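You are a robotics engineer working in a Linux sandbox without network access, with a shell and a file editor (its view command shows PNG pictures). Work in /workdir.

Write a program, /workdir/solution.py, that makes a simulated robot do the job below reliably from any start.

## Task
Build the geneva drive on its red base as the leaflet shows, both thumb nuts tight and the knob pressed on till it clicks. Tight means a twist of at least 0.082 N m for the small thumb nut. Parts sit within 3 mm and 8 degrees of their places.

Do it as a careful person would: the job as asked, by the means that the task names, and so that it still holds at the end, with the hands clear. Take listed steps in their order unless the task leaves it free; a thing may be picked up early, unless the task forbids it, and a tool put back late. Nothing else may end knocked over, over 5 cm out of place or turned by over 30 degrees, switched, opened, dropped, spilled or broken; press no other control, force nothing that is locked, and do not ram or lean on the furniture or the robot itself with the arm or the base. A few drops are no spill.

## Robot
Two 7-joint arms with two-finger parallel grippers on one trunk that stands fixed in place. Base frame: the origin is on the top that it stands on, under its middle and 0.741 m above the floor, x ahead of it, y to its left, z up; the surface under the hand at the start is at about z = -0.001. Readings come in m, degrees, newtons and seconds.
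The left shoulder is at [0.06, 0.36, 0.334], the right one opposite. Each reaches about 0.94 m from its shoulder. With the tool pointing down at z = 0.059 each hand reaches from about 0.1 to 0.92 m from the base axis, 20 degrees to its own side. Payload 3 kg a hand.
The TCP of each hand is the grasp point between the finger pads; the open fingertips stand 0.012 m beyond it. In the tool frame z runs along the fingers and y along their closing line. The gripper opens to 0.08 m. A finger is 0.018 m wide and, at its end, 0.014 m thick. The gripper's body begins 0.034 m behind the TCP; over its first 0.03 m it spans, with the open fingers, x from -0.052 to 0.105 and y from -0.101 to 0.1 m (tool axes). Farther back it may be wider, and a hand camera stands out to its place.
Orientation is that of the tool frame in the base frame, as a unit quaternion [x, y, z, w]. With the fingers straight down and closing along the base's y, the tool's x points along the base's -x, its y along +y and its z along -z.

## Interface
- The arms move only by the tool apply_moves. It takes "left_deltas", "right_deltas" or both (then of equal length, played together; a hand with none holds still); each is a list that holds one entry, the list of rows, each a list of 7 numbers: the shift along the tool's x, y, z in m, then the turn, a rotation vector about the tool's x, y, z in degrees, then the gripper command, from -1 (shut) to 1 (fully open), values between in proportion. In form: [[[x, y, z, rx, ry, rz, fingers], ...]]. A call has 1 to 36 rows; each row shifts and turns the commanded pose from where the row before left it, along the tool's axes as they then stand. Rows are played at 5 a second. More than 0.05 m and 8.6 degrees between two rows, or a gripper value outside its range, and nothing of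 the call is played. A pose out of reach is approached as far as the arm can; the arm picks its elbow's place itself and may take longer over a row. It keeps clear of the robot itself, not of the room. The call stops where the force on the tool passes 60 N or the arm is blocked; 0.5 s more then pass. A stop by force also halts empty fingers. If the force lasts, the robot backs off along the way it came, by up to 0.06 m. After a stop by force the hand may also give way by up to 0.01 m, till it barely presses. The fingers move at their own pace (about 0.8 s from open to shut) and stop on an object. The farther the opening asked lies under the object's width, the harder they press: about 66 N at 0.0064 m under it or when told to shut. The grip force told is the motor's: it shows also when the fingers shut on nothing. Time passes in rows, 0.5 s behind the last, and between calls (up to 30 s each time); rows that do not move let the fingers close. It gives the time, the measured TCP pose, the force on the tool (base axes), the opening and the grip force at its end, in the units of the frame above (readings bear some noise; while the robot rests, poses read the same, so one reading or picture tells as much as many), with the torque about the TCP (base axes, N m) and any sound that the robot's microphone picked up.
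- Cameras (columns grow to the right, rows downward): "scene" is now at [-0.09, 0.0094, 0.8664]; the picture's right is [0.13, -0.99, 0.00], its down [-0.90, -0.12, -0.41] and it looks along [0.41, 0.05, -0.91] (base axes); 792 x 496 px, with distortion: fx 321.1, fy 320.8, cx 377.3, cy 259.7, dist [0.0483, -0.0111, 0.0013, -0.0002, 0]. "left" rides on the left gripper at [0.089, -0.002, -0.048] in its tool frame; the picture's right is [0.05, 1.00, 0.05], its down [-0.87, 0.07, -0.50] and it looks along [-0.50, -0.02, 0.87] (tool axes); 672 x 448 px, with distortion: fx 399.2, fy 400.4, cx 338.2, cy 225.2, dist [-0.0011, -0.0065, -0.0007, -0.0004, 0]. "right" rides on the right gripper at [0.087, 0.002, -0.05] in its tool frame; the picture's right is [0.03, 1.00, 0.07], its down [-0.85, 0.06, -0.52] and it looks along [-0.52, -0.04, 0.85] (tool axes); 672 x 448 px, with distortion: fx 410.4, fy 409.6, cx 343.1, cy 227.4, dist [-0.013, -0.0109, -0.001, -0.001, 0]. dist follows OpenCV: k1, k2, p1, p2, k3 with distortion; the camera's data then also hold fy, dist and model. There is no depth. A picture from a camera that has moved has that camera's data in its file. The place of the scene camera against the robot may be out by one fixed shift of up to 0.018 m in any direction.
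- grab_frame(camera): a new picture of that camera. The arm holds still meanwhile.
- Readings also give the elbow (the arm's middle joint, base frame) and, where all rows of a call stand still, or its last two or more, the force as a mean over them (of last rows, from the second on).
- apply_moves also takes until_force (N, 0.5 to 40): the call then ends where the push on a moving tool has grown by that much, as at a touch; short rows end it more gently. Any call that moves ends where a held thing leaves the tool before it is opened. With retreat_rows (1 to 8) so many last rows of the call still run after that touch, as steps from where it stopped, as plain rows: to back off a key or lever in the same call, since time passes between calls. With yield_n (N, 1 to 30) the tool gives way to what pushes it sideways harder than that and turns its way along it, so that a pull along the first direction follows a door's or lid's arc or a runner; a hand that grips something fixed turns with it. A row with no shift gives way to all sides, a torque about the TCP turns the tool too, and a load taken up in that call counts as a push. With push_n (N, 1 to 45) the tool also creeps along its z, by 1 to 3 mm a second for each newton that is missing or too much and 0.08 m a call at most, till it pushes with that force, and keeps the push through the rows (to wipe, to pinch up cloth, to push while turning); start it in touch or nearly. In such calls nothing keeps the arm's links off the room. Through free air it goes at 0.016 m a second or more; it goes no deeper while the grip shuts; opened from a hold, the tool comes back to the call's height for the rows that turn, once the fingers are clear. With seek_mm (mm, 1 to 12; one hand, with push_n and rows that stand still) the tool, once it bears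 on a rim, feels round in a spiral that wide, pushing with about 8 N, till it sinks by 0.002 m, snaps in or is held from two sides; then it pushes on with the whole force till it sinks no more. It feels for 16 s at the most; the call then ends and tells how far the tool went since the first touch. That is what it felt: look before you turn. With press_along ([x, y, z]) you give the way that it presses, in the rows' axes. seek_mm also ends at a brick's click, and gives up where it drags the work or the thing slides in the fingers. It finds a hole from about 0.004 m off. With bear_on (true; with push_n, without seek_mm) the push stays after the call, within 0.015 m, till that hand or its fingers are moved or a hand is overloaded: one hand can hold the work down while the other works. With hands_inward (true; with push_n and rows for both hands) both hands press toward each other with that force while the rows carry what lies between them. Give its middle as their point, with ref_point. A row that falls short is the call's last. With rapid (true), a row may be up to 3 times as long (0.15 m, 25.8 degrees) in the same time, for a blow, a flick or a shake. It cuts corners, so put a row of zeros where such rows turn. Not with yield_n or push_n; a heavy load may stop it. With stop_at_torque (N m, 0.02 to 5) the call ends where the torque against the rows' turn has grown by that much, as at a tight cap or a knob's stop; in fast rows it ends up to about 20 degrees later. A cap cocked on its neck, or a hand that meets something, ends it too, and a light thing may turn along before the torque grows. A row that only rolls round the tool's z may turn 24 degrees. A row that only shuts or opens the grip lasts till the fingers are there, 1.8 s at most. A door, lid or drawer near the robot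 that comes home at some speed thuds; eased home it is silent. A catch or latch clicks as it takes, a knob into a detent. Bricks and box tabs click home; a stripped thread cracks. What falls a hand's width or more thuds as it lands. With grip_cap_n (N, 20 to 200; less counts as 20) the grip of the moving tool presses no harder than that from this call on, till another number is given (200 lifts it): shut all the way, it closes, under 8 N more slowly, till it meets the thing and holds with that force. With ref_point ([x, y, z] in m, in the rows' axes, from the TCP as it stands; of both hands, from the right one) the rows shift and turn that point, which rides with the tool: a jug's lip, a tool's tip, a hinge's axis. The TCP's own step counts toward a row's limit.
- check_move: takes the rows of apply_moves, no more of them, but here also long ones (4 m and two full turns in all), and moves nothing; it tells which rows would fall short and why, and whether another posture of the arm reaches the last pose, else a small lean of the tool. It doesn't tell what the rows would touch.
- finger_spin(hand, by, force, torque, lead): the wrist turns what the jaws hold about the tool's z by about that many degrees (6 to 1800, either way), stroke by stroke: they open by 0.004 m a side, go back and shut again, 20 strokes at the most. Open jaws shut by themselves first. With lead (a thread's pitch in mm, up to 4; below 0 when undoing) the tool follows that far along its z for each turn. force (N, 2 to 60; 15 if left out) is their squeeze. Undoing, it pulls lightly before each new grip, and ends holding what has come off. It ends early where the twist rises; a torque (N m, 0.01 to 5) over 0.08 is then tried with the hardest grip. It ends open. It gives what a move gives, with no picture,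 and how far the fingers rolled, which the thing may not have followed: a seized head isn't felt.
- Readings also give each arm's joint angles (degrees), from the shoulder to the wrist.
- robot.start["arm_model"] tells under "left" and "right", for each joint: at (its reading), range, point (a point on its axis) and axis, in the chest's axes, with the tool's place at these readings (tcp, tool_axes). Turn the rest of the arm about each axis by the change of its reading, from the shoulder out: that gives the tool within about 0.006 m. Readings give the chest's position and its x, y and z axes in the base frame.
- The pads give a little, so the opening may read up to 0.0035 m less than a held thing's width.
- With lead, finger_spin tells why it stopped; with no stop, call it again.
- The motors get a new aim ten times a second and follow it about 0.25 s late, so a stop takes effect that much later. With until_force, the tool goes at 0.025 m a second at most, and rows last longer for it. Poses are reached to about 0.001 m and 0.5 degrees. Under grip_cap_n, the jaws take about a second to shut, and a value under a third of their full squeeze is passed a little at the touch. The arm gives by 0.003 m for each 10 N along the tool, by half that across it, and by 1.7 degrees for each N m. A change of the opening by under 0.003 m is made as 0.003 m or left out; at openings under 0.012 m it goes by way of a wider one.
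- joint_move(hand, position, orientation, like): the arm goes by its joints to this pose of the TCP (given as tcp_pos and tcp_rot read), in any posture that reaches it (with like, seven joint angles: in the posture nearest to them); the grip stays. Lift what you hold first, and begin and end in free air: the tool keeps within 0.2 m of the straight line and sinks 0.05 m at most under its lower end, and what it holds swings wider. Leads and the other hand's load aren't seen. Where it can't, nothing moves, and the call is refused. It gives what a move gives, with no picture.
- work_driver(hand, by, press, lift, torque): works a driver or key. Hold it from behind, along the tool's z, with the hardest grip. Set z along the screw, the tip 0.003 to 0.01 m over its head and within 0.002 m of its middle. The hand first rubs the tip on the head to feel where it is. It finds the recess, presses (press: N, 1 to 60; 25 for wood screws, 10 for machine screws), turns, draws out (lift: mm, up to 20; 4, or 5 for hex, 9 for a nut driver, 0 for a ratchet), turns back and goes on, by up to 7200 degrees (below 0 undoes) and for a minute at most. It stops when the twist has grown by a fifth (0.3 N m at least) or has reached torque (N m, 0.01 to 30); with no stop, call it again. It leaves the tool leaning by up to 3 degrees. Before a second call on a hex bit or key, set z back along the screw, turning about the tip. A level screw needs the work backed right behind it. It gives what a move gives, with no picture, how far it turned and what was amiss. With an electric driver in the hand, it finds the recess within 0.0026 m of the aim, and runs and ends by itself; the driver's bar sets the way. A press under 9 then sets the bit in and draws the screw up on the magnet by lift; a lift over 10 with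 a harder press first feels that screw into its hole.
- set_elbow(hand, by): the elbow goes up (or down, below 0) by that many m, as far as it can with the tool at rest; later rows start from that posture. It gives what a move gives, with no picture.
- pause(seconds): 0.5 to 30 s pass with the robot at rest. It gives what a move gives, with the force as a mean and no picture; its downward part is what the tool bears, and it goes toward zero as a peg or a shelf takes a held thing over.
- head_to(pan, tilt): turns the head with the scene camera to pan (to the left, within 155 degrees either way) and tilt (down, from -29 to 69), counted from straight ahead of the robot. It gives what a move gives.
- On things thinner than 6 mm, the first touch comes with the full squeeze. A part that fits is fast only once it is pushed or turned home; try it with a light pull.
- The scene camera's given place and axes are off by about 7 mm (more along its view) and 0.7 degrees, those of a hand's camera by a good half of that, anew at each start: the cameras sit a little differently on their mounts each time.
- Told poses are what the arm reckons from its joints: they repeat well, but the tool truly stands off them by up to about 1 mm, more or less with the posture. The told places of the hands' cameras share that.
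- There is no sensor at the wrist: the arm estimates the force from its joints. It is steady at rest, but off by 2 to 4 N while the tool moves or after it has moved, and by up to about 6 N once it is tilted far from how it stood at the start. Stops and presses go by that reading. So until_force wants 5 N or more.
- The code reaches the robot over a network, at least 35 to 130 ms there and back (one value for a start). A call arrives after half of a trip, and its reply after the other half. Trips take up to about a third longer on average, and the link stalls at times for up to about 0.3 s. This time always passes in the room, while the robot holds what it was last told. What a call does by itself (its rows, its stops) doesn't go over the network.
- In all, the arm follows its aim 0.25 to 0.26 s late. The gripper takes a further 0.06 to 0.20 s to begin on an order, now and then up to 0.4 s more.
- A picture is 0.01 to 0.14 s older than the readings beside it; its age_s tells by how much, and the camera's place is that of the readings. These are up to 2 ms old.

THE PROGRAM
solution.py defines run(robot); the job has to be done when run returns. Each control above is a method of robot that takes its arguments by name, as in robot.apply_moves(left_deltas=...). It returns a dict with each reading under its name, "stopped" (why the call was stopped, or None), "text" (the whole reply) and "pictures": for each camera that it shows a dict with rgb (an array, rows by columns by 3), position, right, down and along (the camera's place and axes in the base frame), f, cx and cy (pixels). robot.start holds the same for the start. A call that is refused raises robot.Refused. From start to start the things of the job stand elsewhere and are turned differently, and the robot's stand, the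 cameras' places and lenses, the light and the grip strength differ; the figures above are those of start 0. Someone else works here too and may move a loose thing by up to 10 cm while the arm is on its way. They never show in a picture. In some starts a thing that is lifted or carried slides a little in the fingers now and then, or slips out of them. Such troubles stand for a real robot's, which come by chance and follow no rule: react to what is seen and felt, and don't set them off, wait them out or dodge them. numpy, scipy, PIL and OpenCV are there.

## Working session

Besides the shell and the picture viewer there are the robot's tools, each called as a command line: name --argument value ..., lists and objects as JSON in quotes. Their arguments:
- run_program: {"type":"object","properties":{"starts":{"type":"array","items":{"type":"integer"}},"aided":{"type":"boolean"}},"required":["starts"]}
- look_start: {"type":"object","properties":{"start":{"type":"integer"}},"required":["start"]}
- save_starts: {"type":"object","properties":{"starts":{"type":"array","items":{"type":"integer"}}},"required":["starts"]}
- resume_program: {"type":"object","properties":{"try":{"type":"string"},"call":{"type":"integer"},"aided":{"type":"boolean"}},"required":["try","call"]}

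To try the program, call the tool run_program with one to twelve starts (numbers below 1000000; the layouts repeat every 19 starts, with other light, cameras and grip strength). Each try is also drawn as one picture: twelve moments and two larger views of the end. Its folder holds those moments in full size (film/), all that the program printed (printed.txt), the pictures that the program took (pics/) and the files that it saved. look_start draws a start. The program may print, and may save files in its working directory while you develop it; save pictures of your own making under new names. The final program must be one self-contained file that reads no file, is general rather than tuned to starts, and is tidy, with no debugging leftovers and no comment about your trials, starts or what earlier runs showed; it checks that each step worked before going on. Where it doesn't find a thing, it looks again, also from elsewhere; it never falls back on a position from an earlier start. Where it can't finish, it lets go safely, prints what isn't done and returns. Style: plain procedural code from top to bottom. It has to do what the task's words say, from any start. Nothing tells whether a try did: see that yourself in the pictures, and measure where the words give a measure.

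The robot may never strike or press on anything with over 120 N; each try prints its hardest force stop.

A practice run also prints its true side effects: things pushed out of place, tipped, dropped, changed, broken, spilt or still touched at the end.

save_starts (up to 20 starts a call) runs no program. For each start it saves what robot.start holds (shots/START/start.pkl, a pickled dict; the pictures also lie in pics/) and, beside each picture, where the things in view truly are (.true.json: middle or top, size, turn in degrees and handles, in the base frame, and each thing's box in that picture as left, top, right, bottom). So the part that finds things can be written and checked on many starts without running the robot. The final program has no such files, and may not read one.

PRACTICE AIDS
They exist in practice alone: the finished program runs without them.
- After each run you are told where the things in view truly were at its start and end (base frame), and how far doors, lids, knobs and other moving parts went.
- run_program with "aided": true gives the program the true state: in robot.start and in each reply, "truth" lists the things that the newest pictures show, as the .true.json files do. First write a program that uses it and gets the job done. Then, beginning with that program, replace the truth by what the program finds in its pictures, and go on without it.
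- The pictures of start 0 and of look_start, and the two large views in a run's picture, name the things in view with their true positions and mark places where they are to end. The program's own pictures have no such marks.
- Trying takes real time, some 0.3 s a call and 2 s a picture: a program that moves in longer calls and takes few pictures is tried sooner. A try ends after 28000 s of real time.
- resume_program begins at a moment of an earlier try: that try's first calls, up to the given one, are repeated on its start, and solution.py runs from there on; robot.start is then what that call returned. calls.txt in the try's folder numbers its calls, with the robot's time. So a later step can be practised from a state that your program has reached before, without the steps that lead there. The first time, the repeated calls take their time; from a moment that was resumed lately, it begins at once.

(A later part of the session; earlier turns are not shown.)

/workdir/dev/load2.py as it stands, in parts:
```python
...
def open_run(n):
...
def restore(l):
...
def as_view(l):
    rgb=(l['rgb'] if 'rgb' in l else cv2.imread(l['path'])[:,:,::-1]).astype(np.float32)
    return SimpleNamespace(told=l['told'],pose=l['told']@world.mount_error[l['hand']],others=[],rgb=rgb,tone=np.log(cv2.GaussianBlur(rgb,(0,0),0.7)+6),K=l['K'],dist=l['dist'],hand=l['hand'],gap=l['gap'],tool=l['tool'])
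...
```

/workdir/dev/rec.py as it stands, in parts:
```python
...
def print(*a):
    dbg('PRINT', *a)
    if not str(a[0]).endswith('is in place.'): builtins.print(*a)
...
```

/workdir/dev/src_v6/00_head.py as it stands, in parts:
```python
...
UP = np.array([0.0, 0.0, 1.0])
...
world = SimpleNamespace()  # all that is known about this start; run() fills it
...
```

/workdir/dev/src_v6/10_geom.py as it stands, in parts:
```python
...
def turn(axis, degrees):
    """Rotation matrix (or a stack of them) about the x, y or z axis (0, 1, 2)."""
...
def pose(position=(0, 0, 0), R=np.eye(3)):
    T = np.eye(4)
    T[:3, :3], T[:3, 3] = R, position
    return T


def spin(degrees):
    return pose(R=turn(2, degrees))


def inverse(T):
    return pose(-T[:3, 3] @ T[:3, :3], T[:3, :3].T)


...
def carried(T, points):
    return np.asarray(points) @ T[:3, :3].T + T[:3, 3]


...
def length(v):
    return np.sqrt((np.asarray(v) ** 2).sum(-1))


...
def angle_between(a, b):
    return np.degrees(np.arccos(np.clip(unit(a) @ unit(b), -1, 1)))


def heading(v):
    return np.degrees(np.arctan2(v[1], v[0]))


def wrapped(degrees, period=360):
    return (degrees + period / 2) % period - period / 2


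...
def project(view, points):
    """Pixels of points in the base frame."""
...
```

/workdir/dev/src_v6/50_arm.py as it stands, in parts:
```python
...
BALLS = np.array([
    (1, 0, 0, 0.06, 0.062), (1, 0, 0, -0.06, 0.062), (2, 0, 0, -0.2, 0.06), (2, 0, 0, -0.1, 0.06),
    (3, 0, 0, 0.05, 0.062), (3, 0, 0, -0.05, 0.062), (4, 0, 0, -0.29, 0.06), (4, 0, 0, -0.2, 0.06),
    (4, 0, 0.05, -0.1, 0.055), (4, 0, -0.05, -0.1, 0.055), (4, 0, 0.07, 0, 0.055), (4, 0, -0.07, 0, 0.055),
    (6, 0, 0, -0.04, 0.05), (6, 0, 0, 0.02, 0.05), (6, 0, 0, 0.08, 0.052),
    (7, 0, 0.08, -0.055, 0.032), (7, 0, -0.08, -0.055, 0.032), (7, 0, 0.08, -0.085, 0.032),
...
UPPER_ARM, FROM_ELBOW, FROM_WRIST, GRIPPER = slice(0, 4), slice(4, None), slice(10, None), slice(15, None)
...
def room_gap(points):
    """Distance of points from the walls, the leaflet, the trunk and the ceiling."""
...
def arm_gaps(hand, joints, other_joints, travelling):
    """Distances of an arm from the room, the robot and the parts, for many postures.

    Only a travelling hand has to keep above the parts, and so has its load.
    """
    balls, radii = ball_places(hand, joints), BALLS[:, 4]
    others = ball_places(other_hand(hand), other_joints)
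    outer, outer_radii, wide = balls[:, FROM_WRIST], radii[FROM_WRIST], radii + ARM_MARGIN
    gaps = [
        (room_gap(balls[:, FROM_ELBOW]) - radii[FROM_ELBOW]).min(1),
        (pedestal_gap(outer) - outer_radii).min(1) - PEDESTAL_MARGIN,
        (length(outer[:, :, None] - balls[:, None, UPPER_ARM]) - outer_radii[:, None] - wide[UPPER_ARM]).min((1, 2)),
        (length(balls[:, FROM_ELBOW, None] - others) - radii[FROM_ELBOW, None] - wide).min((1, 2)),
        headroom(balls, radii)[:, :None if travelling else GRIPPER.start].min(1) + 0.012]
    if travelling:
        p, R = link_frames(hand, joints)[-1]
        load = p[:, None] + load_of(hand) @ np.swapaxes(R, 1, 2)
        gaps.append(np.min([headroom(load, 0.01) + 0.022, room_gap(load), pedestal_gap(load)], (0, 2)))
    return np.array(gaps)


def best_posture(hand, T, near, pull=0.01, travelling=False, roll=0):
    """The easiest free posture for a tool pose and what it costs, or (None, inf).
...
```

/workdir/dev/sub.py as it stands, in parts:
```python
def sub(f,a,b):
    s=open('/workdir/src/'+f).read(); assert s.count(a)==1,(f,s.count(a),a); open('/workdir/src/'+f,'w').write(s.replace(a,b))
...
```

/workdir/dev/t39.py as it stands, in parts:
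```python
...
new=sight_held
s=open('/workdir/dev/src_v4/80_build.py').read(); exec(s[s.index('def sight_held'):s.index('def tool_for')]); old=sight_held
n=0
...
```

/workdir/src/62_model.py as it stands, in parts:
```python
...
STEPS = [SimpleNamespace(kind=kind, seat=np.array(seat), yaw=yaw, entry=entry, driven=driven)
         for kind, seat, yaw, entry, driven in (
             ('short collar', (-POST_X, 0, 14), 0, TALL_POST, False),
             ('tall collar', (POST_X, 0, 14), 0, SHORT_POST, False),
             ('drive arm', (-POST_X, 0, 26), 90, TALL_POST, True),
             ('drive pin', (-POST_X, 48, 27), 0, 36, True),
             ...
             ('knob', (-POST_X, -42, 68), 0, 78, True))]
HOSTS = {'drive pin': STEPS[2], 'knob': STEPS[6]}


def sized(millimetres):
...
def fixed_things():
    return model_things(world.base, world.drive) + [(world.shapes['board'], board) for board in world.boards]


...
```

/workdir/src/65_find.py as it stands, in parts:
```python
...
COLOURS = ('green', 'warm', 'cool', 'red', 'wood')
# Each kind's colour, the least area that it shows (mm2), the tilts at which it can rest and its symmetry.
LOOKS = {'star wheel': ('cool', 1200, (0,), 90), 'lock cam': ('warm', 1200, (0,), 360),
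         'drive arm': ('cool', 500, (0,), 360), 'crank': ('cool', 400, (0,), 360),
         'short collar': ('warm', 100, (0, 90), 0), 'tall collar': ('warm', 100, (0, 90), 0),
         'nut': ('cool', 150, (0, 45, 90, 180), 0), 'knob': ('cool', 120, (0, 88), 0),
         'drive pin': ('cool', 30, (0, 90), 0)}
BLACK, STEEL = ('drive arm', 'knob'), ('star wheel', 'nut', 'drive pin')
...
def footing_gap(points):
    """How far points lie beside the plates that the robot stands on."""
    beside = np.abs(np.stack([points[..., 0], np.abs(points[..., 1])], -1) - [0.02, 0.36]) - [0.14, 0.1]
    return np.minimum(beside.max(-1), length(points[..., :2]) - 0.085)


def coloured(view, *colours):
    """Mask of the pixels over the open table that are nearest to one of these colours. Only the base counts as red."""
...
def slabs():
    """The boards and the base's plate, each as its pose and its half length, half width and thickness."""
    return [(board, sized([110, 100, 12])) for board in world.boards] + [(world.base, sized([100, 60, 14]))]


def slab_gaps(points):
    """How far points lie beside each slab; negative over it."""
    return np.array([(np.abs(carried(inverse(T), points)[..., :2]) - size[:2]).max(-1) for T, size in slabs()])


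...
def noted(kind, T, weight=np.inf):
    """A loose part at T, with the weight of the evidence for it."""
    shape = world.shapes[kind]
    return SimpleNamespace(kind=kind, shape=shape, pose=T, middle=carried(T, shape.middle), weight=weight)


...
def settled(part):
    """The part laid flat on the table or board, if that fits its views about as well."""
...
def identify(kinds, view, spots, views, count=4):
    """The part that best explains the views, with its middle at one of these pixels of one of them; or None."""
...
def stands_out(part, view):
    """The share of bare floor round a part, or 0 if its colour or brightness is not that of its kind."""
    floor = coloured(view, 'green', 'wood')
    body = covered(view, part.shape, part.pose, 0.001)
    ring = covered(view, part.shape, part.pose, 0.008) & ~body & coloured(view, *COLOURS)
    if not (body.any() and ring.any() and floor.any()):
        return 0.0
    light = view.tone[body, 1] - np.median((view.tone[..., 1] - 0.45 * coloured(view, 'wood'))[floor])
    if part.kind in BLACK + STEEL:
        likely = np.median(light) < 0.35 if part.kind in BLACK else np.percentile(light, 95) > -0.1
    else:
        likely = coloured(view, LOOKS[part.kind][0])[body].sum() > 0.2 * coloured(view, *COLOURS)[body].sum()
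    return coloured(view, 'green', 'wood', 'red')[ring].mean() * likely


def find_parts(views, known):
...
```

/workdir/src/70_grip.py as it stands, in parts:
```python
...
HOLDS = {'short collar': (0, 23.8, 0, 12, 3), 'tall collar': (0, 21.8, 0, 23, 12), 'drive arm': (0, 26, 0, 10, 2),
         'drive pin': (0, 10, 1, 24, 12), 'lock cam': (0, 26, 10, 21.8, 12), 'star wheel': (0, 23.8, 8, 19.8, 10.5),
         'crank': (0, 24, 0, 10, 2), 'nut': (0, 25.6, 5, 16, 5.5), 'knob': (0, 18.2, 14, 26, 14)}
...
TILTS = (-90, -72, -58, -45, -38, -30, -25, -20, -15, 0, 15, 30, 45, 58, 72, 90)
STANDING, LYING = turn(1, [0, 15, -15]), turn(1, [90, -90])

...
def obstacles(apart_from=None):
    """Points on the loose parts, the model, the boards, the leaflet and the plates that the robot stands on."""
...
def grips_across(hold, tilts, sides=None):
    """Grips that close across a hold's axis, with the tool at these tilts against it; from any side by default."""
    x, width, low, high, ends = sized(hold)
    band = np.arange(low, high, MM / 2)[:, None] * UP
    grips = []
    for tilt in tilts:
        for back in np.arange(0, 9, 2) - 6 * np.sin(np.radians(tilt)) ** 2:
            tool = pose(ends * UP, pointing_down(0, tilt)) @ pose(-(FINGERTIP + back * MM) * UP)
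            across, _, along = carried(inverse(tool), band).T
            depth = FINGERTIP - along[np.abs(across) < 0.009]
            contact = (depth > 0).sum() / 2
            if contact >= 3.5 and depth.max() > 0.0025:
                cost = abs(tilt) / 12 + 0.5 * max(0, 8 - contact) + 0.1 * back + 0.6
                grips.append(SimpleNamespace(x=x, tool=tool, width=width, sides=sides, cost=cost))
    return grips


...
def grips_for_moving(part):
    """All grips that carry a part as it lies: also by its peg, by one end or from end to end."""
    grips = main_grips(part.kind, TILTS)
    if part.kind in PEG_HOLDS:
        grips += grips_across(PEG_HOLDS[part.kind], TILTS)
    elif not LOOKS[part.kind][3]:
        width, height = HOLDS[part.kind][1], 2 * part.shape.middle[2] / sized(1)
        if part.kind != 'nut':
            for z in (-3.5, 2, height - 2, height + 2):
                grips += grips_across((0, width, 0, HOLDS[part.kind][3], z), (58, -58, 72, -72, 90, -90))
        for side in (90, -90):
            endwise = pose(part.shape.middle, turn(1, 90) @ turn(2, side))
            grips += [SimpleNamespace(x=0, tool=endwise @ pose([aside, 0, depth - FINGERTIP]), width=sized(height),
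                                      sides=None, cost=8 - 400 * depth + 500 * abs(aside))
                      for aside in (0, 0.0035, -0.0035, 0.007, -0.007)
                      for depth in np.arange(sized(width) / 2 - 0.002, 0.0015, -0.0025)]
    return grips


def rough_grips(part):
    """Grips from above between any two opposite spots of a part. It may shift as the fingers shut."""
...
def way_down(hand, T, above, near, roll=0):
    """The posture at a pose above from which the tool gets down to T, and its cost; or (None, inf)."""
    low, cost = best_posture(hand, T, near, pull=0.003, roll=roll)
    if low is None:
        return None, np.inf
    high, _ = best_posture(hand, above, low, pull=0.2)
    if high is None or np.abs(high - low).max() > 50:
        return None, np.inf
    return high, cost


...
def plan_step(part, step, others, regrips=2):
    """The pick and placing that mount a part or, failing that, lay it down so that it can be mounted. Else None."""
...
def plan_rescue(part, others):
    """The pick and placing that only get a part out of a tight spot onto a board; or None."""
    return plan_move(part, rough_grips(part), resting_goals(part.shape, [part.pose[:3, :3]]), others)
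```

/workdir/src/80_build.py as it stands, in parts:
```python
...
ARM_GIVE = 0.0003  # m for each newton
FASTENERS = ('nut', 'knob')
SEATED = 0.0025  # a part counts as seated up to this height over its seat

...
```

```bash
cd /workdir && sed -n '/The crank is in place/,$p' runs/039_start231/debug.txt | grep -v "finger_spin\|taken gap\|take share" | cut -c1-200 | head -60; echo;  sed -n '/The drive pin is in place/,/The lock cam is in/p' runs/039_start232/debug.txt | cut -c1-330 | grep -n "cam" | head -20; cat dev/load2.py dev/t35.py
```

```text
[230 t387 v53] PRINT The crank is in place.
[238 t398 v55] close nut ('nut', array([ 364.6 , -248.66,   16.33]), 'lean', 0, 'weight', 168)
[238 t398 v55] take nut left tilt 0 w 25.2 cost 0.6 [  63.   42.    0.   96.   -0.   43. -175.]
[249 t417 v57]     held [0.55, 0.56] [-0.03 -0.01 -0.24] [-0.01 -0.49 -0.03] gap 24.2
[249 t417 v57]     model 0.62 3481 [ 0.02 -0.2   0.1 ] [ 0.05 -0.1  -0.03] drive -0.3
[250 t419 v57]     screw to [363.17  -6.78  81.24]
[251 t421 v57]     apply_moves {'until_force': 6} [362.5  -6.5  90. ] F [-2.3, 1.5, 1.4] stopped in row 6 (left hand): the force on the tool changed by as much as was asked; the c  
[284 t635 v58]     model 0.67 3170 [ 0.15 -0.41  0.  ] [ 0.06 -0.13  0.11] drive 1.1
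[284 t635 v58]     on_post nut (0.58, 0.4)
[284 t635 v58] PRINT The nut is in place.
[289 t642 v60] close nut ('nut', array([ 451.28, -295.7 ,    8.16]), 'lean', 45, 'weight', 260)
[289 t642 v60] take nut right tilt -25 w 25.2 cost 4.9 [  4.  13.  -0. 142.  18.  45.  -9.]
[303 t668 v61] set_down [0.38 0.35 0.01] 0
[309 t677 v62]     held [0.36, 0.49] [ 0.06 -0.26  0.75] [0.59 0.07 0.81] gap 24.4
[318 t690 v64] close nut ('nut', array([382.87, 344.66,  16.29]), 'lean', 0, 'weight', 229)
[318 t690 v64] take nut left tilt 0 w 25.2 cost 1.0 [ 21.  -0. -18. 169.  -1.  11. -75.]
[332 t714 v65] EXC apply_moves the nut slipped out of the fingers stopped in row 5 (left hand): the held thing left the tool; the commanded pose is now the measured one None
[332 t714 v65] PRINT the nut slipped out of the fingers
[334 t715 v66]     SWIVEL left [19.1, -2.2, -17.1, 169.5, -1.0, 12.6, -74.9] [55.0, -4.0, 0.0, 157.0, 13.0, 19.0, -37.0]
[334 t715 v66]     joint_move {} [382.4 344.9  88.9] F [-1.7, -1.1, 0.2] stopped (left hand): the held thing left the tool; the commanded pose is now the measured   
[334 t715 v66] PRINT the left arm was stopped: stopped (left hand): the held thing left the tool; the commanded pose is now the measured one
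[338 t719 v67]     model 0.73 3285 [0.11 0.04 0.01] [ 0.05 -0.08 -0.  ] drive 0.5
[338 t719 v67]     on_post nut None
[340 t722 v68]     model 0.66 2906 [-0.08 -0.36  0.22] [ 0.05 -0.09  0.06] drive 1.6
[340 t722 v68]     on_post nut None
[348 t730 v72] survey [0.38 0.34 0.09] [('nut', [502.0, 185.0, 9.0], 28), ('nut', [423.0, 346.0, 11.0], 185)]
[352 t739 v74] close nut ('nut', array([423.2 , 346.08,  16.29]), 'lean', 180, 'weight', 267)
[352 t739 v74] RESCUE True
[352 t739 v74] take nut left tilt 180 w 25.1 cost 0.5 [  3.   4.  -1. 162.   0.  14.  77.]
[359 t752 v75] set_down [ 0.35 -0.18  0.02] 180
[366 t761 v76]     held [0.54, 0.55] [ 0.42 -0.01  0.44] [0.01 0.16 0.35] gap 24.0
[368 t767 v76]     apply_moves {'until_force': 7} [ 352.  -181.3   22.7] F [-2.7, -1.8, -0.4] stopped in row 9 (left hand): the force on the tool changed by as much as was asked; the c  
[375 t775 v78]     model 0.72 2808 [-0.04  0.13  0.31] [ 0.1  -0.16 -0.04] drive 1.1
[375 t775 v78]     on_post nut None
[377 t778 v79]     model 0.66 2900 [-0.14 -0.09  0.18] [ 0.06 -0.12  0.01] drive 1.6
[377 t778 v79]     on_post nut None
[382 t785 v81] close nut ('nut', array([ 350.95, -182.1 ,   16.33]), 'lean', 180, 'weight', 257)
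[382 t785 v81] RESCUE True
[382 t785 v81] take nut right tilt -180 w 25.1 cost 0.5 [  7.  -0.  25. 166.   1.  14. -29.]
[394 t805 v82] set_down [0.38 0.35 0.02] 180
[402 t815 v83]     held [0.53, 0.55] [-0.44 -0.38 -0.13] [-0.02  0.08  0.06] gap 24.6
[411 t829 v85]     model 0.67 2681 [-0.29 -0.27  0.19] [ 0.14 -0.03  0.16] drive -0.2
[411 t829 v85]     on_post nut None
[413 t832 v86]     model 0.68 2765 [-0.05 -0.15 -0.08] [0.18 0.07 0.04] drive -0.3
[413 t832 v86]     on_post nut None
[419 t839 v88] close nut ('nut', array([381.64, 343.1 ,  16.41]), 'lean', 180, 'weight', 183)
[419 t839 v88] RESCUE True
[419 t839 v88] take nut left tilt 180 w 25.1 cost 0.7 [  3.  -1.  -0. 169.  -0.  11.  63.]
[433 t863 v89] set_down [0.37 0.26 0.02] 180
[436 t866 v90]     held [0.54, 0.57] [-0.38  0.01 -0.14] [-0.    0.22  0.09] gap 24.6
[443 t877 v92]     model 0.69 2909 [0.55 0.55 0.36] [ 0.09 -0.15 -0.23] drive 1.9
[443 t877 v92]     on_post nut None
[445 t880 v93]     model 0.72 3146 [-0.11  0.01  0.2 ] [ 0.07 -0.11  0.05] drive 0.9
[445 t880 v93]     on_post nut None
[451 t886 v95] close nut ('nut', array([372.7 , 261.36,  16.44]), 'lean', 180, 'weight', 263)
[451 t886 v95] RESCUE True
[451 t886 v95] take nut right tilt 180 w 25.1 cost 0.6 [  62.   44.    1.   91.   -1.   45. -101.]
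[464 t907 v96] set_down [0.38 0.35 0.02] 180
[467 t910 v97]     held [0.56, 0.59] [ 0.97 -0.51  0.9 ] [-0.02  0.35 -0.14] gap 24.0
[469 t916 v97]     apply_moves {'until_force': 7} [381.2 345.8  24.1] F [0.5, -1.0, -1.0] stopped in row 9 (right hand): the force on the tool changed by as much as was asked; the   

16:[327 t549 v91] PRINT the lock cam is not found
21:[379 t649 v109] close lock cam ('lock cam', array([252.58, 412.41,  13.32]), 'lean', 16, 'weight', 852)
22:[379 t649 v109] take lock cam left tilt 0 w 24.9 cost 3.5 [ -47.   11.   -1.  161. -141.  -21.  -11.]
33:[406 t689 v114]     on_post lock cam (0.72, -0.0)
34:[406 t689 v114] PRINT The lock cam is in place.
exec(open('/workdir/dev/load.py').read())
def open_run(n):
    d=sorted(glob.glob(f'/workdir/runs/*_start{n}'))[-1] if '_' not in str(n) else '/workdir/runs/'+n
    L=pickle.load(open(d+'/log.pkl','rb'))
    if L and 'rgb' not in L[0]:
        pics=[p for p in sorted(glob.glob(d+'/pics/*t.png'),key=lambda p:int(p.split('/')[-1].split('_')[0])) if '/000_' not in p]
        assert len(pics)==len(L),(len(pics),len(L))
        for l,p in zip(L,pics): l['path']=p
    _CUR[0]=L
    return d,L
_SH={}; _CUR=[None]; _RED={}
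def restore(l):
    w=dict(l['world']); vars(world).update(w); world.random=np.random.default_rng(0)
    if 'scale' in w:
        if w['scale'] not in _SH: _SH[w['scale']]=make_shapes(w['scale'])
        world.shapes=_SH[w['scale']]
    world.built=STEPS[:w['built']]
    if 'red' not in w and 'grey' in w:
        if id(_CUR[0]) not in _RED:
            g=world.grey; measure_colours([as_view(x) for x in _CUR[0] if 'measure_base' in x['tag']][-10:]); world.grey=g; _RED[id(_CUR[0])]=(world.red,_CUR[0])
        world.red=_RED[id(_CUR[0])][0]
    world.loose=[noted(k,T) for k,T,_ in w['loose']]
    world.held=w['held'] and SimpleNamespace(shape=world.shapes[w['held']['kind']],**w['held'])
    return as_view(l)
def as_view(l):
    rgb=(l['rgb'] if 'rgb' in l else cv2.imread(l['path'])[:,:,::-1]).astype(np.float32)
    return SimpleNamespace(told=l['told'],pose=l['told']@world.mount_error[l['hand']],others=[],rgb=rgb,tone=np.log(cv2.GaussianBlur(rgb,(0,0),0.7)+6),K=l['K'],dist=l['dist'],hand=l['hand'],gap=l['gap'],tool=l['tool'])
def scene_view(path):
    j=json.load(open(path[:-4]+'.json')); j['rgb']=cv2.imread(path)[:,:,::-1]; return make_view(j)
def fake_robot(log):
    def command(name,**kw):
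        if name=='joint_move':
            h=kw['hand']; log.append((h,joints_of(h),np.array(kw['like'])))
            world.reading=dict(world.reading); world.reading.update({h+'_joint angles':kw['like'],h+'_tcp_pos':kw['position'],h+'_tcp_rot':kw['orientation'],'stopped':None})
        return world.reading
    globals()['command']=command; globals()['look']=lambda h:None
exec(open('/workdir/dev/load2.py').read())
ims=[]
for a in sys.argv[1:]:
    run,i=a.split(':'); d,L=open_run(run); v=restore(L[int(i)])
    if world.held: sight_held(v)
    held=[(world.held.shape,v.tool@world.held.pose)] if world.held else []
    try: sight_model(v,held)
    except Trouble: pass
    items=model_things(world.base,world.drive)+held
    v.others=items
    ims.append(draw(v,items,half=336,size=720)[120:600])
cv2.imwrite('dev/a.png',tile(ims,min(2,len(ims))))
```

```bash
cd /workdir && cat dev/load.py; cat > dev/t59.py <<'E'
exec(open('/workdir/dev/load2.py').read())
d,L=open_run('039_start226'); v=restore(L[44]); vs=[as_view(L[43]),v]
for x in vs: x.others=fixed_things()
p=[p for p in world.loose if p.kind=='drive pin'][0]
around = np.mgrid[-20:21:2, -20:21:2].T.reshape(-1, 2)
s=settled(identify(['drive pin'],vs[0],project(vs[0],p.middle).astype(int)+around,vs))
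print(s.middle, heading(s.pose[:,2]), 'leaflet',world.leaflet[:3,3],heading(world.leaflet[:,0]), carried(inverse(world.leaflet),s.middle))
pickle.dump(s.pose,open('/tmp/pin226.pkl','wb'))
print(len(rough_grips(s)))
cv2.imwrite('dev/a.png',np.hstack([cv2.imread(L[i]['path']) for i in (43,44)]))
E
python3 dev/t59.py
```

```text
import glob,pickle,json,sys,time
for _f in sorted(glob.glob('/workdir/src/[0-8]*.py')):
    exec(compile(open(_f).read(),_f,'exec'))
np.set_printoptions(precision=3,suppress=True,linewidth=200)
def tile(ims,n):
    ims=list(ims)
    while len(ims)%n: ims.append(ims[0]*0)
    return np.vstack([np.hstack(ims[i:i+n]) for i in range(0,len(ims),n)])
def log_view(l):
    v=make_view(l['pic']); v.hand=l['hand']; v.tag=l['tag']; v.truth=l.get('truth')
    if l['hand']!='scene':
        if 'tool' in l: v.tool=l['tool']; v.gap=l['gap']; v.pose=l['pose']
        else:
            r=l['r'];h=l['hand']; v.tool=pose(r[h+'_tcp_pos'],Rotation.from_quat(r[h+'_tcp_rot']).as_matrix()); v.gap=r[h+'_finger_gap']
    return v
def draw(view,items,centre=None,half=100,size=400,gain=1.3):
    c=np.array(view.rgb.shape[1::-1])/2 if centre is None else project(view,np.asarray(centre))
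    k=size/(2*half); M=np.array([[k,0,size/2-k*c[0]],[0,k,size/2-k*c[1]]])
    im=cv2.warpAffine(np.clip(view.rgb[:,:,::-1]*gain,0,255).astype(np.uint8),M,(size,size),flags=cv2.INTER_CUBIC)
    for shape,T in items:
        f=matches(shape,T,view,2)
        px=project(view,carried(T,f.points))@M[:,:2].T+M[:,2]
        for p,g in zip(px,f.clear*np.exp(-(f.offsets/1.3)**2)):
            cv2.circle(im,tuple(np.int32(p*16)),14,(0,255,0) if g>0.4 else (0,0,255),-1,cv2.LINE_AA,4)
    return im
def load_run(d):
    vars(world).update(pickle.load(open(d+('/world2.pkl' if glob.glob(d+'/world2.pkl') else '/world.pkl'),'rb')))
    world.shapes=make_shapes(world.scale); world.built=[]; world.loose=[]
    return pickle.load(open(d+'/log.pkl','rb'))
DATA=[d for d in sorted(glob.glob('/workdir/runs/01[23]_start*')) if not d.endswith('56')]
KIND={'blue crank':'crank','small thumb nut':'nut','crank knob':'knob','model base':'base'}
[ 0.514  0.107 -0.004] 157.5478937871722 leaflet [ 0.521  0.014 -0.009] -4.0 [-0.014  0.093  0.005]
364
```

View /workdir/dev/a.png

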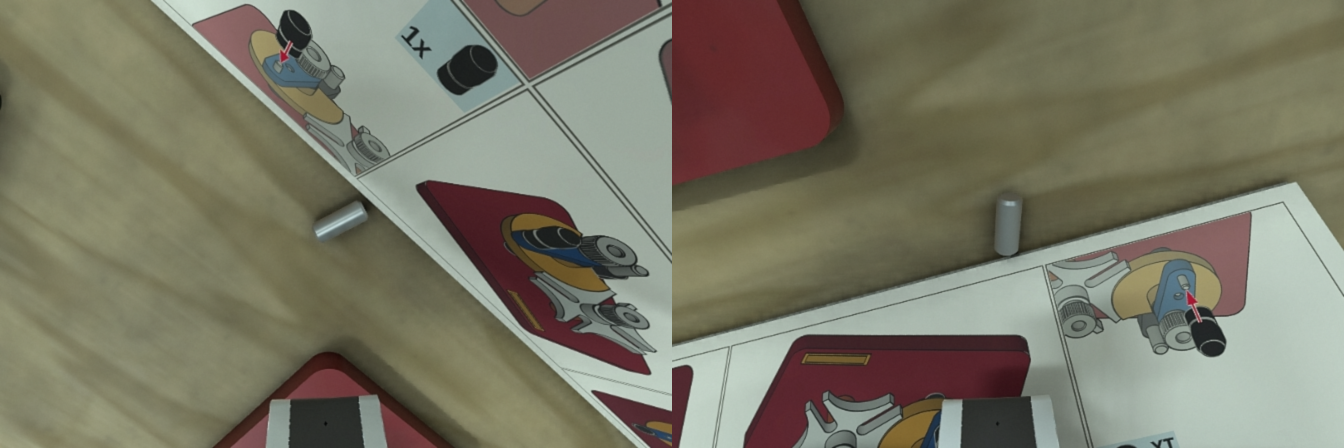

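```bash
cd /workdir && cat > /tmp/e3.py <<'E'
exec(open('dev/sub.py').read())
sub('70_grip.py', "STANDING, LYING = turn(1, [0, 15, -15]), turn(1, [90, -90])", "STANDING, LYING = turn(1, [0, 15, -15]), turn(1, [90, -90, 105, -105])")
sub('70_grip.py', "cost = abs(tilt) / 12 + 0.5 * max", "cost = abs(wrapped(tilt, 180)) / 12 + 0.5 * max")
sub('70_grip.py', """        if part.kind != 'nut':
            for z in""", """        if part.kind in FASTENERS:
            grips += grips_across((*HOLDS[part.kind][:4], height - 2), 180 + np.array(TILTS[1:-1]))
        if part.kind != 'nut':
            for z in""")
sub('70_grip.py', "also by its peg, by one end or from end to end.", "also by its peg, upside down, by one end or from end to end.")
sub('80_build.py', "FASTENERS = ('nut', 'knob')\n", "")
sub('62_model.py', "HOSTS = {'drive pin': STEPS[2], 'knob': STEPS[6]}\n", "HOSTS = {'drive pin': STEPS[2], 'knob': STEPS[6]}\nFASTENERS = ('nut', 'knob')\n")
sub('70_grip.py', "high, _ = best_posture(hand, above, low, pull=0.2)", "high, _ = best_posture(hand, above, low, pull=0.2, travelling=True)")
sub('50_arm.py', """    Only a travelling hand has to keep above the parts, and so has its load.
""", """    A travelling hand has to keep above the parts, and so has its load. One at work may also come nearer to the room.
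""")
sub('50_arm.py', """    gaps = [
        (room_gap(balls[:, FROM_ELBOW]) - radii[FROM_ELBOW]).min(1),
""", """    slim = radii - 0.03 * (BALLS[:, 0] == 7) * (not travelling)
    gaps = [
        (room_gap(balls[:, FROM_ELBOW]) - slim[FROM_ELBOW]).min(1),
""")
E
python3 /tmp/e3.py; cat > dev/t60.py <<'E'
exec(open('/workdir/dev/load2.py').read())
from multiprocessing import Pool
def show(plan):
    if not plan: return None
    p,q=plan; return (p.hand, round(angle_between(p.tool[:3,2],-UP)), round(p.cost+q.cost,1), 'seat' if q.goal.rest is None else round(angle_between(q.goal.pose[:3,2],UP)))
def one(a):
    run,i,kind,T=a
    d,L=open_run(run); restore(L[i]); world.held=None
    step=next(s for s in STEPS[len(world.built):] if s.kind==kind)
    world.loose=[p for p in world.loose if p.kind!=kind]
    if T is None: T=[T for k,T,w in L[i+1]['world']['loose'] if k==kind][-1]
    out=[]; t=time.time()
    for _ in range(4):
        part=noted(kind,T); plan=plan_step(part,step,obstacles(part)); r=not plan
        plan=plan or plan_rescue(part,obstacles(part)); out.append(('R' if r else '',show(plan)))
        if not plan or plan[1].goal.rest is None: break
        T=plan[1].goal.rest
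    return run,kind,out,round(time.time()-t)
if __name__=='__main__':
  for r in Pool(3).imap(one,[('039_start226',44,'drive pin',pickle.load(open('/tmp/pin226.pkl','rb'))),('039_start227',60,'nut',None),('039_start231',74,'nut',None)]): print(r)
E
nproc; python3 dev/t60.py
```

```text
2
('039_start226', 'drive pin', [('', ('left', 32, np.float64(15.5), 90)), ('', ('left', 32, np.float64(13.6), 15)), ('', ('left', 0, np.float64(1.0), 'seat'))], 12)
('039_start227', 'nut', [('', ('left', 25, np.float64(9.8), 105)), ('', ('right', 45, np.float64(8.1), 15)), ('', ('right', 0, np.float64(1.1), 'seat'))], 18)
('039_start231', 'nut', [('', ('left', 30, np.float64(9.4), 105)), ('', ('left', 32, np.float64(13.3), 15)), ('', ('left', 0, np.float64(1.1), 'seat'))], 37)
```

```bash
cd /workdir && cat runs/0[23]*/debug.txt | grep "PRINT the .* slipped" | sed 's/.*PRINT //' | sort | uniq -c; cat runs/03[12459]*/debug.txt | grep "\] close " | sed -E "s/.*close ([a-z ]+) \('([a-z ]+)'.*'lean', ([0-9]+).*/\2 \3/" | grep -v None | awk '{l=$NF; $NF=""; b=(l<5)?"0":(l<35)?"5-35":(l<70)?"35-70":(l<110)?"90":"180"; c[$0" "b]++} END{for(k in c) print k, c[k]}' | sort; ls shots | wc -l
```

```text
      4 the crank slipped out of the fingers
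      2 the drive arm slipped out of the fingers
      1 the drive pin slipped out of the fingers
      3 the knob slipped out of the fingers
      3 the lock cam slipped out of the fingers
      4 the nut slipped out of the fingers
      3 the short collar slipped out of the fingers
      5 the star wheel slipped out of the fingers
      4 the tall collar slipped out of the fingers
crank  0 65
crank  5-35 7
drive arm  0 57
drive arm  5-35 6
drive pin  0 55
drive pin  90 15
knob  0 14
knob  90 61
lock cam  0 50
lock cam  5-35 9
nut  0 125
nut  180 30
nut  35-70 5
nut  5-35 2
nut  90 5
short collar  0 56
short collar  90 2
star wheel  0 50
star wheel  5-35 4
tall collar  0 60
39
```

```bash
cd /workdir && sed -n '1,4p' runs/039_start232/debug.txt | cut -c1-400; sed -n '/The drive pin is in place/,/take lock cam/p' runs/039_start232/debug.txt | cut -c1-250; cat dev/t56.py | head -40
```

```text
[44 t60 v9] base [285.8   69.27  -6.78] -133.5 scale 0.9571 {'left': array([-0.04,  0.13], dtype=float32), 'right': array([0.03, 0.01], dtype=float32)}
[52 t70 v13] survey [ 0.4  -0.23 -0.01] [('star wheel', [296.0, -167.0, 14.0], 2086), ('crank', [482.0, -169.0, 15.0], 840), ('nut', [442.0, -257.0, 13.0], 389), ('nut', [282.0, -263.0, 5.0], 237), ('knob', [387.0, -262.0, 13.0], 143)]
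[62 t93 v17] survey [ 0.29  0.32 -0.01] [('tall collar', [175.0, 231.0, 4.0], 346), ('tall collar', [256.0, 419.0, 12.0], 47), ('short collar', [181.0, 298.0, 10.0], 352), ('drive pin', [403.0, 385.0, 1.0], 16), ('drive arm', [320.0, 246.0, 24.0], 886), ('drive pin', [264.0, 193.0, 5.0], 134)]
[68 t114 v19] close short collar ('short collar', array([180.78, 298.05,  10.37]), 'lean', 0, 'weight', 314)
[173 t276 v38] PRINT The drive pin is in place.
[184 t289 v42] survey [ 0.28  0.31 -0.01] [('tall collar', [255.0, 420.0, 13.0], 30), ('short collar', [311.0, 162.0, -1.0], 102), ('nut', [404.0, 385.0, 3.0], 34)]
[195 t313 v46] survey [ 0.4  -0.22 -0.01] [('star wheel', [296.0, -167.0, 15.0], 1960), ('crank', [482.0, -169.0, 14.0], 713), ('nut', [442.0, -258.0, 12.0], 319), ('nut', [282.0, -263.0, 5.0], 197), ('knob', [387.0, -262.0, 14.0], 108)]
[203 t332 v50] survey [ 0.29  0.07 -0.01] [('star wheel', [296.0, -167.0, 15.0], 1960)]
[211 t342 v54] survey [ 0.2   0.11 -0.01] [('star wheel', [296.0, -167.0, 15.0], 1960), ('short collar', [224.0, 74.0, -0.0], 20), ('tall collar', [264.0, -25.0, 1.0], 10), ('short collar', [203.0, 50.0, 1.0], 36)]
[219 t362 v58] survey [ 0.2  -0.11 -0.01] [('crank', [482.0, -169.0, 14.0], 713), ('nut', [442.0, -258.0, 12.0], 319), ('nut', [282.0, -263.0, 5.0], 197), ('knob', [387.0, -262.0, 14.0], 108), ('short collar', [224.0, 74.0, -0.0], 20), ('short collar
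[227 t379 v62] survey [ 0.42 -0.11 -0.01] [('nut', [442.0, -258.0, 12.0], 319), ('nut', [282.0, -263.0, 5.0], 197), ('knob', [387.0, -262.0, 14.0], 108), ('short collar', [224.0, 74.0, -0.0], 20), ('short collar', [203.0, 50.0, 1.0], 36), ('short col
[238 t403 v66] survey [ 0.2   0.33 -0.01] [('nut', [404.0, 385.0, 3.0], 34), ('short collar', [224.0, 74.0, -0.0], 20), ('short collar', [203.0, 50.0, 1.0], 36), ('drive pin', [399.0, 377.0, -0.0], 12), ('short collar', [192.0, 37.0, 2.0], 19), ('tal
[251 t425 v70] survey [ 0.64 -0.11 -0.01] [('nut', [442.0, -258.0, 12.0], 319), ('knob', [387.0, -262.0, 14.0], 108), ('crank', [482.0, -169.0, 14.0], 590)]
[262 t444 v73] survey [ 0.2  -0.33 -0.01] [('nut', [442.0, -258.0, 12.0], 319), ('knob', [387.0, -262.0, 14.0], 108), ('star wheel', [296.0, -167.0, 14.0], 1556), ('nut', [282.0, -263.0, 6.0], 231)]
[278 t466 v77] survey [ 0.42 -0.33 -0.01] [('star wheel', [296.0, -167.0, 14.0], 1556), ('crank', [482.0, -169.0, 14.0], 590), ('nut', [282.0, -263.0, 6.0], 231), ('nut', [442.0, -257.0, 12.0], 288), ('knob', [387.0, -262.0, 13.0], 225)]
[287 t477 v81] survey [ 0.2   0.55 -0.01] [('nut', [404.0, 385.0, 3.0], 34), ('drive pin', [399.0, 377.0, -0.0], 12), ('short collar', [256.0, 417.0, 16.0], 98), ('tall collar', [281.0, 410.0, 10.0], 31)]
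[296 t495 v85] survey [ 0.42  0.55 -0.01] [('nut', [404.0, 385.0, 3.0], 34), ('drive pin', [399.0, 377.0, -0.0], 12), ('short collar', [256.0, 417.0, 16.0], 98), ('tall collar', [281.0, 410.0, 10.0], 31)]
[319 t538 v89] survey [ 0.64 -0.33 -0.01] [('crank', [482.0, -169.0, 14.0], 590), ('nut', [442.0, -257.0, 12.0], 288), ('knob', [387.0, -262.0, 13.0], 225)]
[327 t549 v91] survey [ 0.2  -0.55 -0.01] [('nut', [282.0, -263.0, 6.0], 231)]
[327 t549 v91] PRINT the lock cam is not found
[343 t571 v95] survey [ 0.28  0.31 -0.01] [('short collar', [224.0, 74.0, -0.0], 20), ('short collar', [203.0, 50.0, 1.0], 36), ('short collar', [192.0, 37.0, 2.0], 19), ('short collar', [255.0, 419.0, 18.0], 104), ('drive pin', [398.0, 375.0, 1.0], 
[354 t596 v99] survey [ 0.4  -0.22 -0.01] [('star wheel', [296.0, -167.0, 15.0], 1982), ('crank', [482.0, -169.0, 14.0], 693), ('nut', [282.0, -263.0, 5.0], 182), ('nut', [442.0, -258.0, 13.0], 358), ('knob', [388.0, -262.0, 15.0], 125)]
[362 t616 v103] survey [ 0.29  0.07 -0.01] [('star wheel', [296.0, -167.0, 15.0], 1982), ('tall collar', [263.0, 112.0, -2.0], 10), ('short collar', [258.0, -25.0, -2.0], 16), ('tall collar', [224.0, 74.0, -0.0], 25)]
[370 t626 v107] survey [ 0.2   0.11 -0.01] [('star wheel', [296.0, -167.0, 15.0], 1982), ('tall collar', [225.0, 74.0, -2.0], 11)]
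[379 t649 v109] close lock cam ('lock cam', array([252.58, 412.41,  13.32]), 'lean', 16, 'weight', 852)
[379 t649 v109] take lock cam left tilt 0 w 24.9 cost 3.5 [ -47.   11.   -1.  161. -141.  -21.  -11.]
# regression of the first surveys against what the runs logged
exec(open('/workdir/dev/load2.py').read())
from multiprocessing import Pool
cv2.setNumThreads(1)
def tops(loose):
    o={}
    for k in LOOKS: o[k]=sorted([(w,carried(T,world.shapes[k].middle)) for kk,T,w in loose if kk==k],key=lambda x:-x[0])
    return o
def one(run):
    d,L=open_run(run)
    idx=[i for i,l in enumerate(L) if l['tag'].startswith('get_bearings/survey')]
    if len(idx)!=8 or idx[-1]+1>=len(L): return run+' skip'
    restore(L[idx[-1]+1]); old=tops(L[idx[-1]+1]['world']['loose']); world.loose=[]; t=time.process_time()
    for g,b in zip((idx[:4],idx[4:]),sorted(world.boards,key=lambda b:b[1,3])):
        V=[as_view(L[i]) for i in g]
        for v in V: v.others=fixed_things()
        world.loose = [p for p in world.loose if length(p.middle - b[:3,3]) > 0.15]
        world.loose+=[noted(p.kind,p.pose,p.weight) for p in find_parts(V,world.loose)]
    new=tops([(p.kind,p.pose,p.weight) for p in world.loose]); out=[]
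    for k in LOOKS:
        n=1+(k=='nut')
        same=len(old[k][:n])==len(new[k][:n])==n and all(min(length(a[1]-b[1]) for b in new[k][:n])<0.008 for a in old[k][:n])
        if not same or (len(new[k])>n and new[k][n][0]>0.5*new[k][n-1][0]): out.append(f"{k}: old {[(round(w),(m*1000).round().astype(int).tolist()) for w,m in old[k][:n+1]]} new {[(round(w),(m*1000).round().astype(int).tolist()) for w,m in new[k][:n+1]]}")
    return f'{run} {time.process_time()-t:.0f}s '+' | '.join(out)
runs=[f.split('/')[1] for p in sys.argv[1:] for f in sorted(glob.glob(f'runs/{p}*/log.pkl'))]
with Pool(2) as p:
    for r in p.imap(one,runs): print(r,end='\n' if ':' in r else '; ',flush=True)
```

```bash
cd /workdir && cat > dev/t61.py <<'E'
# colour classes of views: run i i i
exec(open('/workdir/dev/load2.py').read())
d,L=open_run(sys.argv[1]); ims=[]
pal=np.uint8([[0,160,0],[0,200,255],[255,120,60],[0,0,220],[90,120,150],[0,0,0]])
for i in map(int,sys.argv[2:]):
    v=restore(L[i]); coloured(v,'warm')
    ims.append(np.vstack([cv2.resize(x,(448,299),interpolation=cv2.INTER_AREA) for x in (cv2.imread(L[i]['path']),pal[v.colours])]))
print(world.wood,world.grey,world.red)
cv2.imwrite('dev/a.png',np.hstack(ims))
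E
python3 dev/t61.py 039_start232 14 15 16 17
```

```text
[0.072 0.404] {'left': array([-0.043,  0.135], dtype=float32), 'right': array([0.03 , 0.011], dtype=float32)} {'left': array([0.438, 0.199], dtype=float32), 'right': array([0.39 , 0.205], dtype=float32)}
```

View /workdir/dev/a.png

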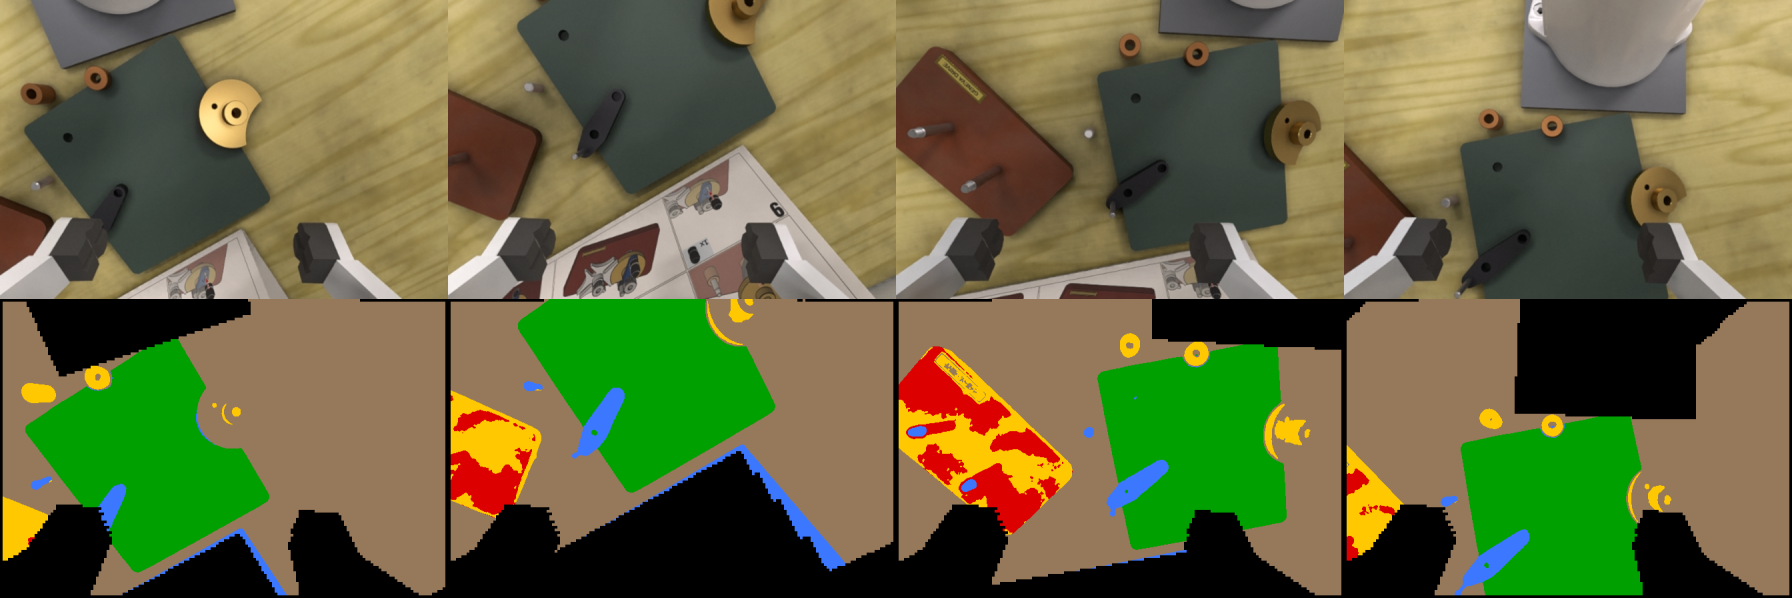

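```bash
cd /workdir && cat > /tmp/e4.py <<'E'
exec(open('dev/sub.py').read())
sub('65_find.py', "'lock cam': ('warm', 1200, (0,), 360)", "'lock cam': ('warm', 60, (0,), 360)")
sub('65_find.py', """    if part.kind in BLACK + STEEL:
        likely = np.median(light) < 0.35 if part.kind in BLACK else np.percentile(light, 95) > -0.1
    else:
        likely = coloured(view, LOOKS[part.kind][0])[body].sum() > 0.2 * coloured(view, *COLOURS)[body].sum()
""", """    if part.kind in BLACK + STEEL:
        likely = np.median(light) < 0.35 if part.kind in BLACK else np.percentile(light, 95) > -0.1
    elif part.kind == 'lock cam':  # where brass shines, it has the colour of wood
        likely = coloured(view, 'warm', 'wood')[body].sum() > 0.5 * coloured(view, *COLOURS)[body].sum()
    else:
        likely = coloured(view, LOOKS[part.kind][0])[body].sum() > 0.2 * coloured(view, *COLOURS)[body].sum()
""")
E
python3 /tmp/e4.py; timeout 570 python3 dev/t56.py 039 035
```

```text
039_start222 16s ; 039_start223 14s ; 039_start224 17s ; 039_start225 17s ; 039_start226 13s ; 039_start227 12s ; 039_start228 16s ; 039_start229 16s ; 039_start230 12s ; 039_start231 20s ; 039_start232 25s lock cam: old [] new [(1062, [252, 413, 14])]
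039_start233 12s ; 035_start210 19s ; 035_start211 15s ; 035_start212 16s ; 035_start213 18s lock cam: old [] new [(819, [252, 413, 14])]
035_start214 16s ; 035_start215 16s ; 035_start216 20s ; 035_start217 18s ; 035_start218 17s ; 035_start219 16s ; 035_start220 14s ; 035_start221 17s ; 
```

```bash
cd /workdir && cat > dev/t62.py <<'E'
# planner on parts that have rolled against things
exec(open('/workdir/dev/load2.py').read())
from multiprocessing import Pool
cv2.setNumThreads(1)
def show(plan):
    if not plan: return None
    p,q=plan; return f"{p.hand[0]}{round(angle_between(p.tool[:3,2],-UP))}>"+('seat' if q.goal.rest is None else str(round(angle_between(q.goal.pose[:3,2],UP))))
RUNS=[f'039_start{n}' for n in (222,223,224,225,228,229,230,232,233)]
def case(seed):
    g=np.random.default_rng(seed); run=g.choice(RUNS); kind=g.choice(KINDS); where=g.choice(WHERE)
    d,L=open_run(run); k=next(i for i,s in enumerate(STEPS) if s.kind==kind)
    i=next(i for i,l in enumerate(L) if l['world']['built']==k and 'close_look' in l['tag']); restore(L[i]); world.held=None
    own=[p for p in world.loose if p.kind==kind][:1]; world.loose=[p for p,(_,_,w) in zip(world.loose,L[i]['world']['loose']) if p.kind!=kind and w>50]
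    sh=world.shapes[kind]; tilt=g.choice([t for t in LOOKS[kind][2] if t or g.random()<0.3 or len(LOOKS[kind][2])==1]); R=turn(2,g.uniform(0,360))@turn(0,tilt)
    if where=='leaflet': F=world.leaflet@pose([0,g.uniform(-.2,.2),0])@spin(180)
    elif where=='wall':
        n,dist=world.walls[g.integers(2)]; t=np.cross(UP,n); s=(t@world.base[:3,3])+g.uniform(-.45,.45); F=pose(n*(dist+0.03)+t*s+world.table*UP,turn(2,heading(-n)))
    elif where=='column':
        F=pose([.06,g.choice([.36,-.36]),0.0])@spin(g.uniform(-100,100))@pose([0.085,0,0])
    elif where=='plate':
        F=pose([.16,g.choice([.36,-.36])+g.uniform(-.1,.1),world.table])
    else:
        T,size=slabs()[2 if where=='base' else g.integers(2)]; q=g.integers(4); F=T@spin(90*q)@pose([size[q%2],g.uniform(-.9,.9)*size[1-q%2],0]); F[2,3]=world.table
    c=(sh.corners-sh.middle)@R.T
    T=F@pose([0.0005-c[:,0].min(),0,-c[:,2].min()],R)@pose(-sh.middle); part=noted(kind,T)
    pts=carried(T,sh.corners)
    if slab_gaps(pts).min()<0 or (where!='wall' and room_gap(pts).min()<-0.001) or (where=='wall' and carried(inverse(world.leaflet),part.middle)[0]>0 and abs(carried(inverse(world.leaflet),part.middle)[1])<.23) or any(length(p.middle-part.middle)<p.shape.radius+sh.radius for p in world.loose) or (where!='column' and footing_gap(pts).min()<0): return None
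    return run,kind,where,tilt,R,T,STEPS[k]
def one(seed):
    c=case(seed)
    if not c: return None
    run,kind,where,tilt,R,T,step=c
    out=[]; t=time.time(); m=carried(T,world.shapes[kind].middle)
    for _ in range(5):
        part=noted(kind,T); plan=plan_step(part,step,obstacles(part)); r=not plan
        plan=plan or plan_rescue(part,obstacles(part)); out.append(('R' if r else '')+str(show(plan)))
        if not plan or plan[1].goal.rest is None or not r: break
        T=plan[1].goal.rest
    return bool(plan) and not r,where,f'{seed} {run[-3:]} {kind} {where} tilt {tilt} yaw {wrapped(heading(R[:,2]),180):.0f} at {m[:2].round(2)} {out} {time.time()-t:.0f}s'
KINDS=['short collar','tall collar','drive pin','nut','knob']; WHERE=sys.argv[1].split(',')
if __name__=='__main__':
  n={}
  for r in Pool(2).imap(one,eval(sys.argv[2])):
    if r:
        n.setdefault(str(r[1]),[0,0])[r[0]]+=1
        if not r[0] or len(sys.argv)>3: print(r[2],flush=True)
  print(n)
E
timeout 570 python3 dev/t62.py leaflet,base,board,plate "range(90)"
```

```text
1 228 drive pin plate tilt 90 yaw 72 at [0.17 0.34] ['RNone'] 1s
6 228 drive pin board tilt 90 yaw 45 at [ 0.19 -0.29] ['RNone'] 2s
8 230 tall collar leaflet tilt 90 yaw 14 at [0.48 0.08] ['RNone'] 7s
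9 225 knob plate tilt 88 yaw 10 at [0.18 0.4 ] ['RNone'] 3s
10 230 knob base tilt 88 yaw -36 at [ 0.39 -0.09] ['RNone'] 7s
15 233 nut board tilt 180 yaw -74 at [0.01 0.18] ['RNone'] 5s
19 229 drive pin base tilt 90 yaw -68 at [0.43 0.05] ['RNone'] 1s
32 232 short collar plate tilt 90 yaw 26 at [ 0.17 -0.32] ['RNone'] 7s
33 232 drive pin base tilt 90 yaw 2 at [0.35 0.15] ['RNone'] 1s
38 224 drive pin base tilt 90 yaw -42 at [0.43 0.16] ['RNone'] 2s
39 233 drive pin leaflet tilt 90 yaw 20 at [0.36 0.14] ['RNone'] 1s
40 229 nut leaflet tilt 180 yaw -69 at [0.46 0.09] ['RNone'] 9s
45 233 drive pin board tilt 90 yaw 22 at [ 0.35 -0.4 ] ['RNone'] 2s
49 222 tall collar plate tilt 90 yaw -45 at [ 0.18 -0.33] ['RNone'] 8s
51 225 knob plate tilt 0 yaw 0 at [ 0.17 -0.42] ['RNone'] 18s
52 233 nut base tilt 90 yaw -88 at [0.13 0.  ] ['RNone'] 10s
61 225 tall collar plate tilt 90 yaw -15 at [ 0.17 -0.37] ['RNone'] 6s
63 228 drive pin plate tilt 90 yaw -88 at [0.17 0.29] ['RNone'] 2s
64 228 knob plate tilt 88 yaw 25 at [ 0.18 -0.44] ['RNone'] 3s
68 228 drive pin board tilt 90 yaw -45 at [0.42 0.25] ['RNone'] 1s
71 233 tall collar base tilt 90 yaw -41 at [ 0.12 -0.05] ['RNone'] 7s
78 230 drive pin leaflet tilt 90 yaw 31 at [ 0.43 -0.12] ['RNone'] 1s
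87 229 drive pin leaflet tilt 90 yaw 83 at [ 0.5  -0.01] ['RNone'] 2s
88 228 tall collar plate tilt 90 yaw -22 at [ 0.18 -0.33] ['RNone'] 8s
89 232 drive pin base tilt 90 yaw -83 at [0.24 0.11] ['RNone'] 1s
{'board': [4, 16], 'plate': [9, 12], 'leaflet': [5, 11], 'base': [7, 14]}
```

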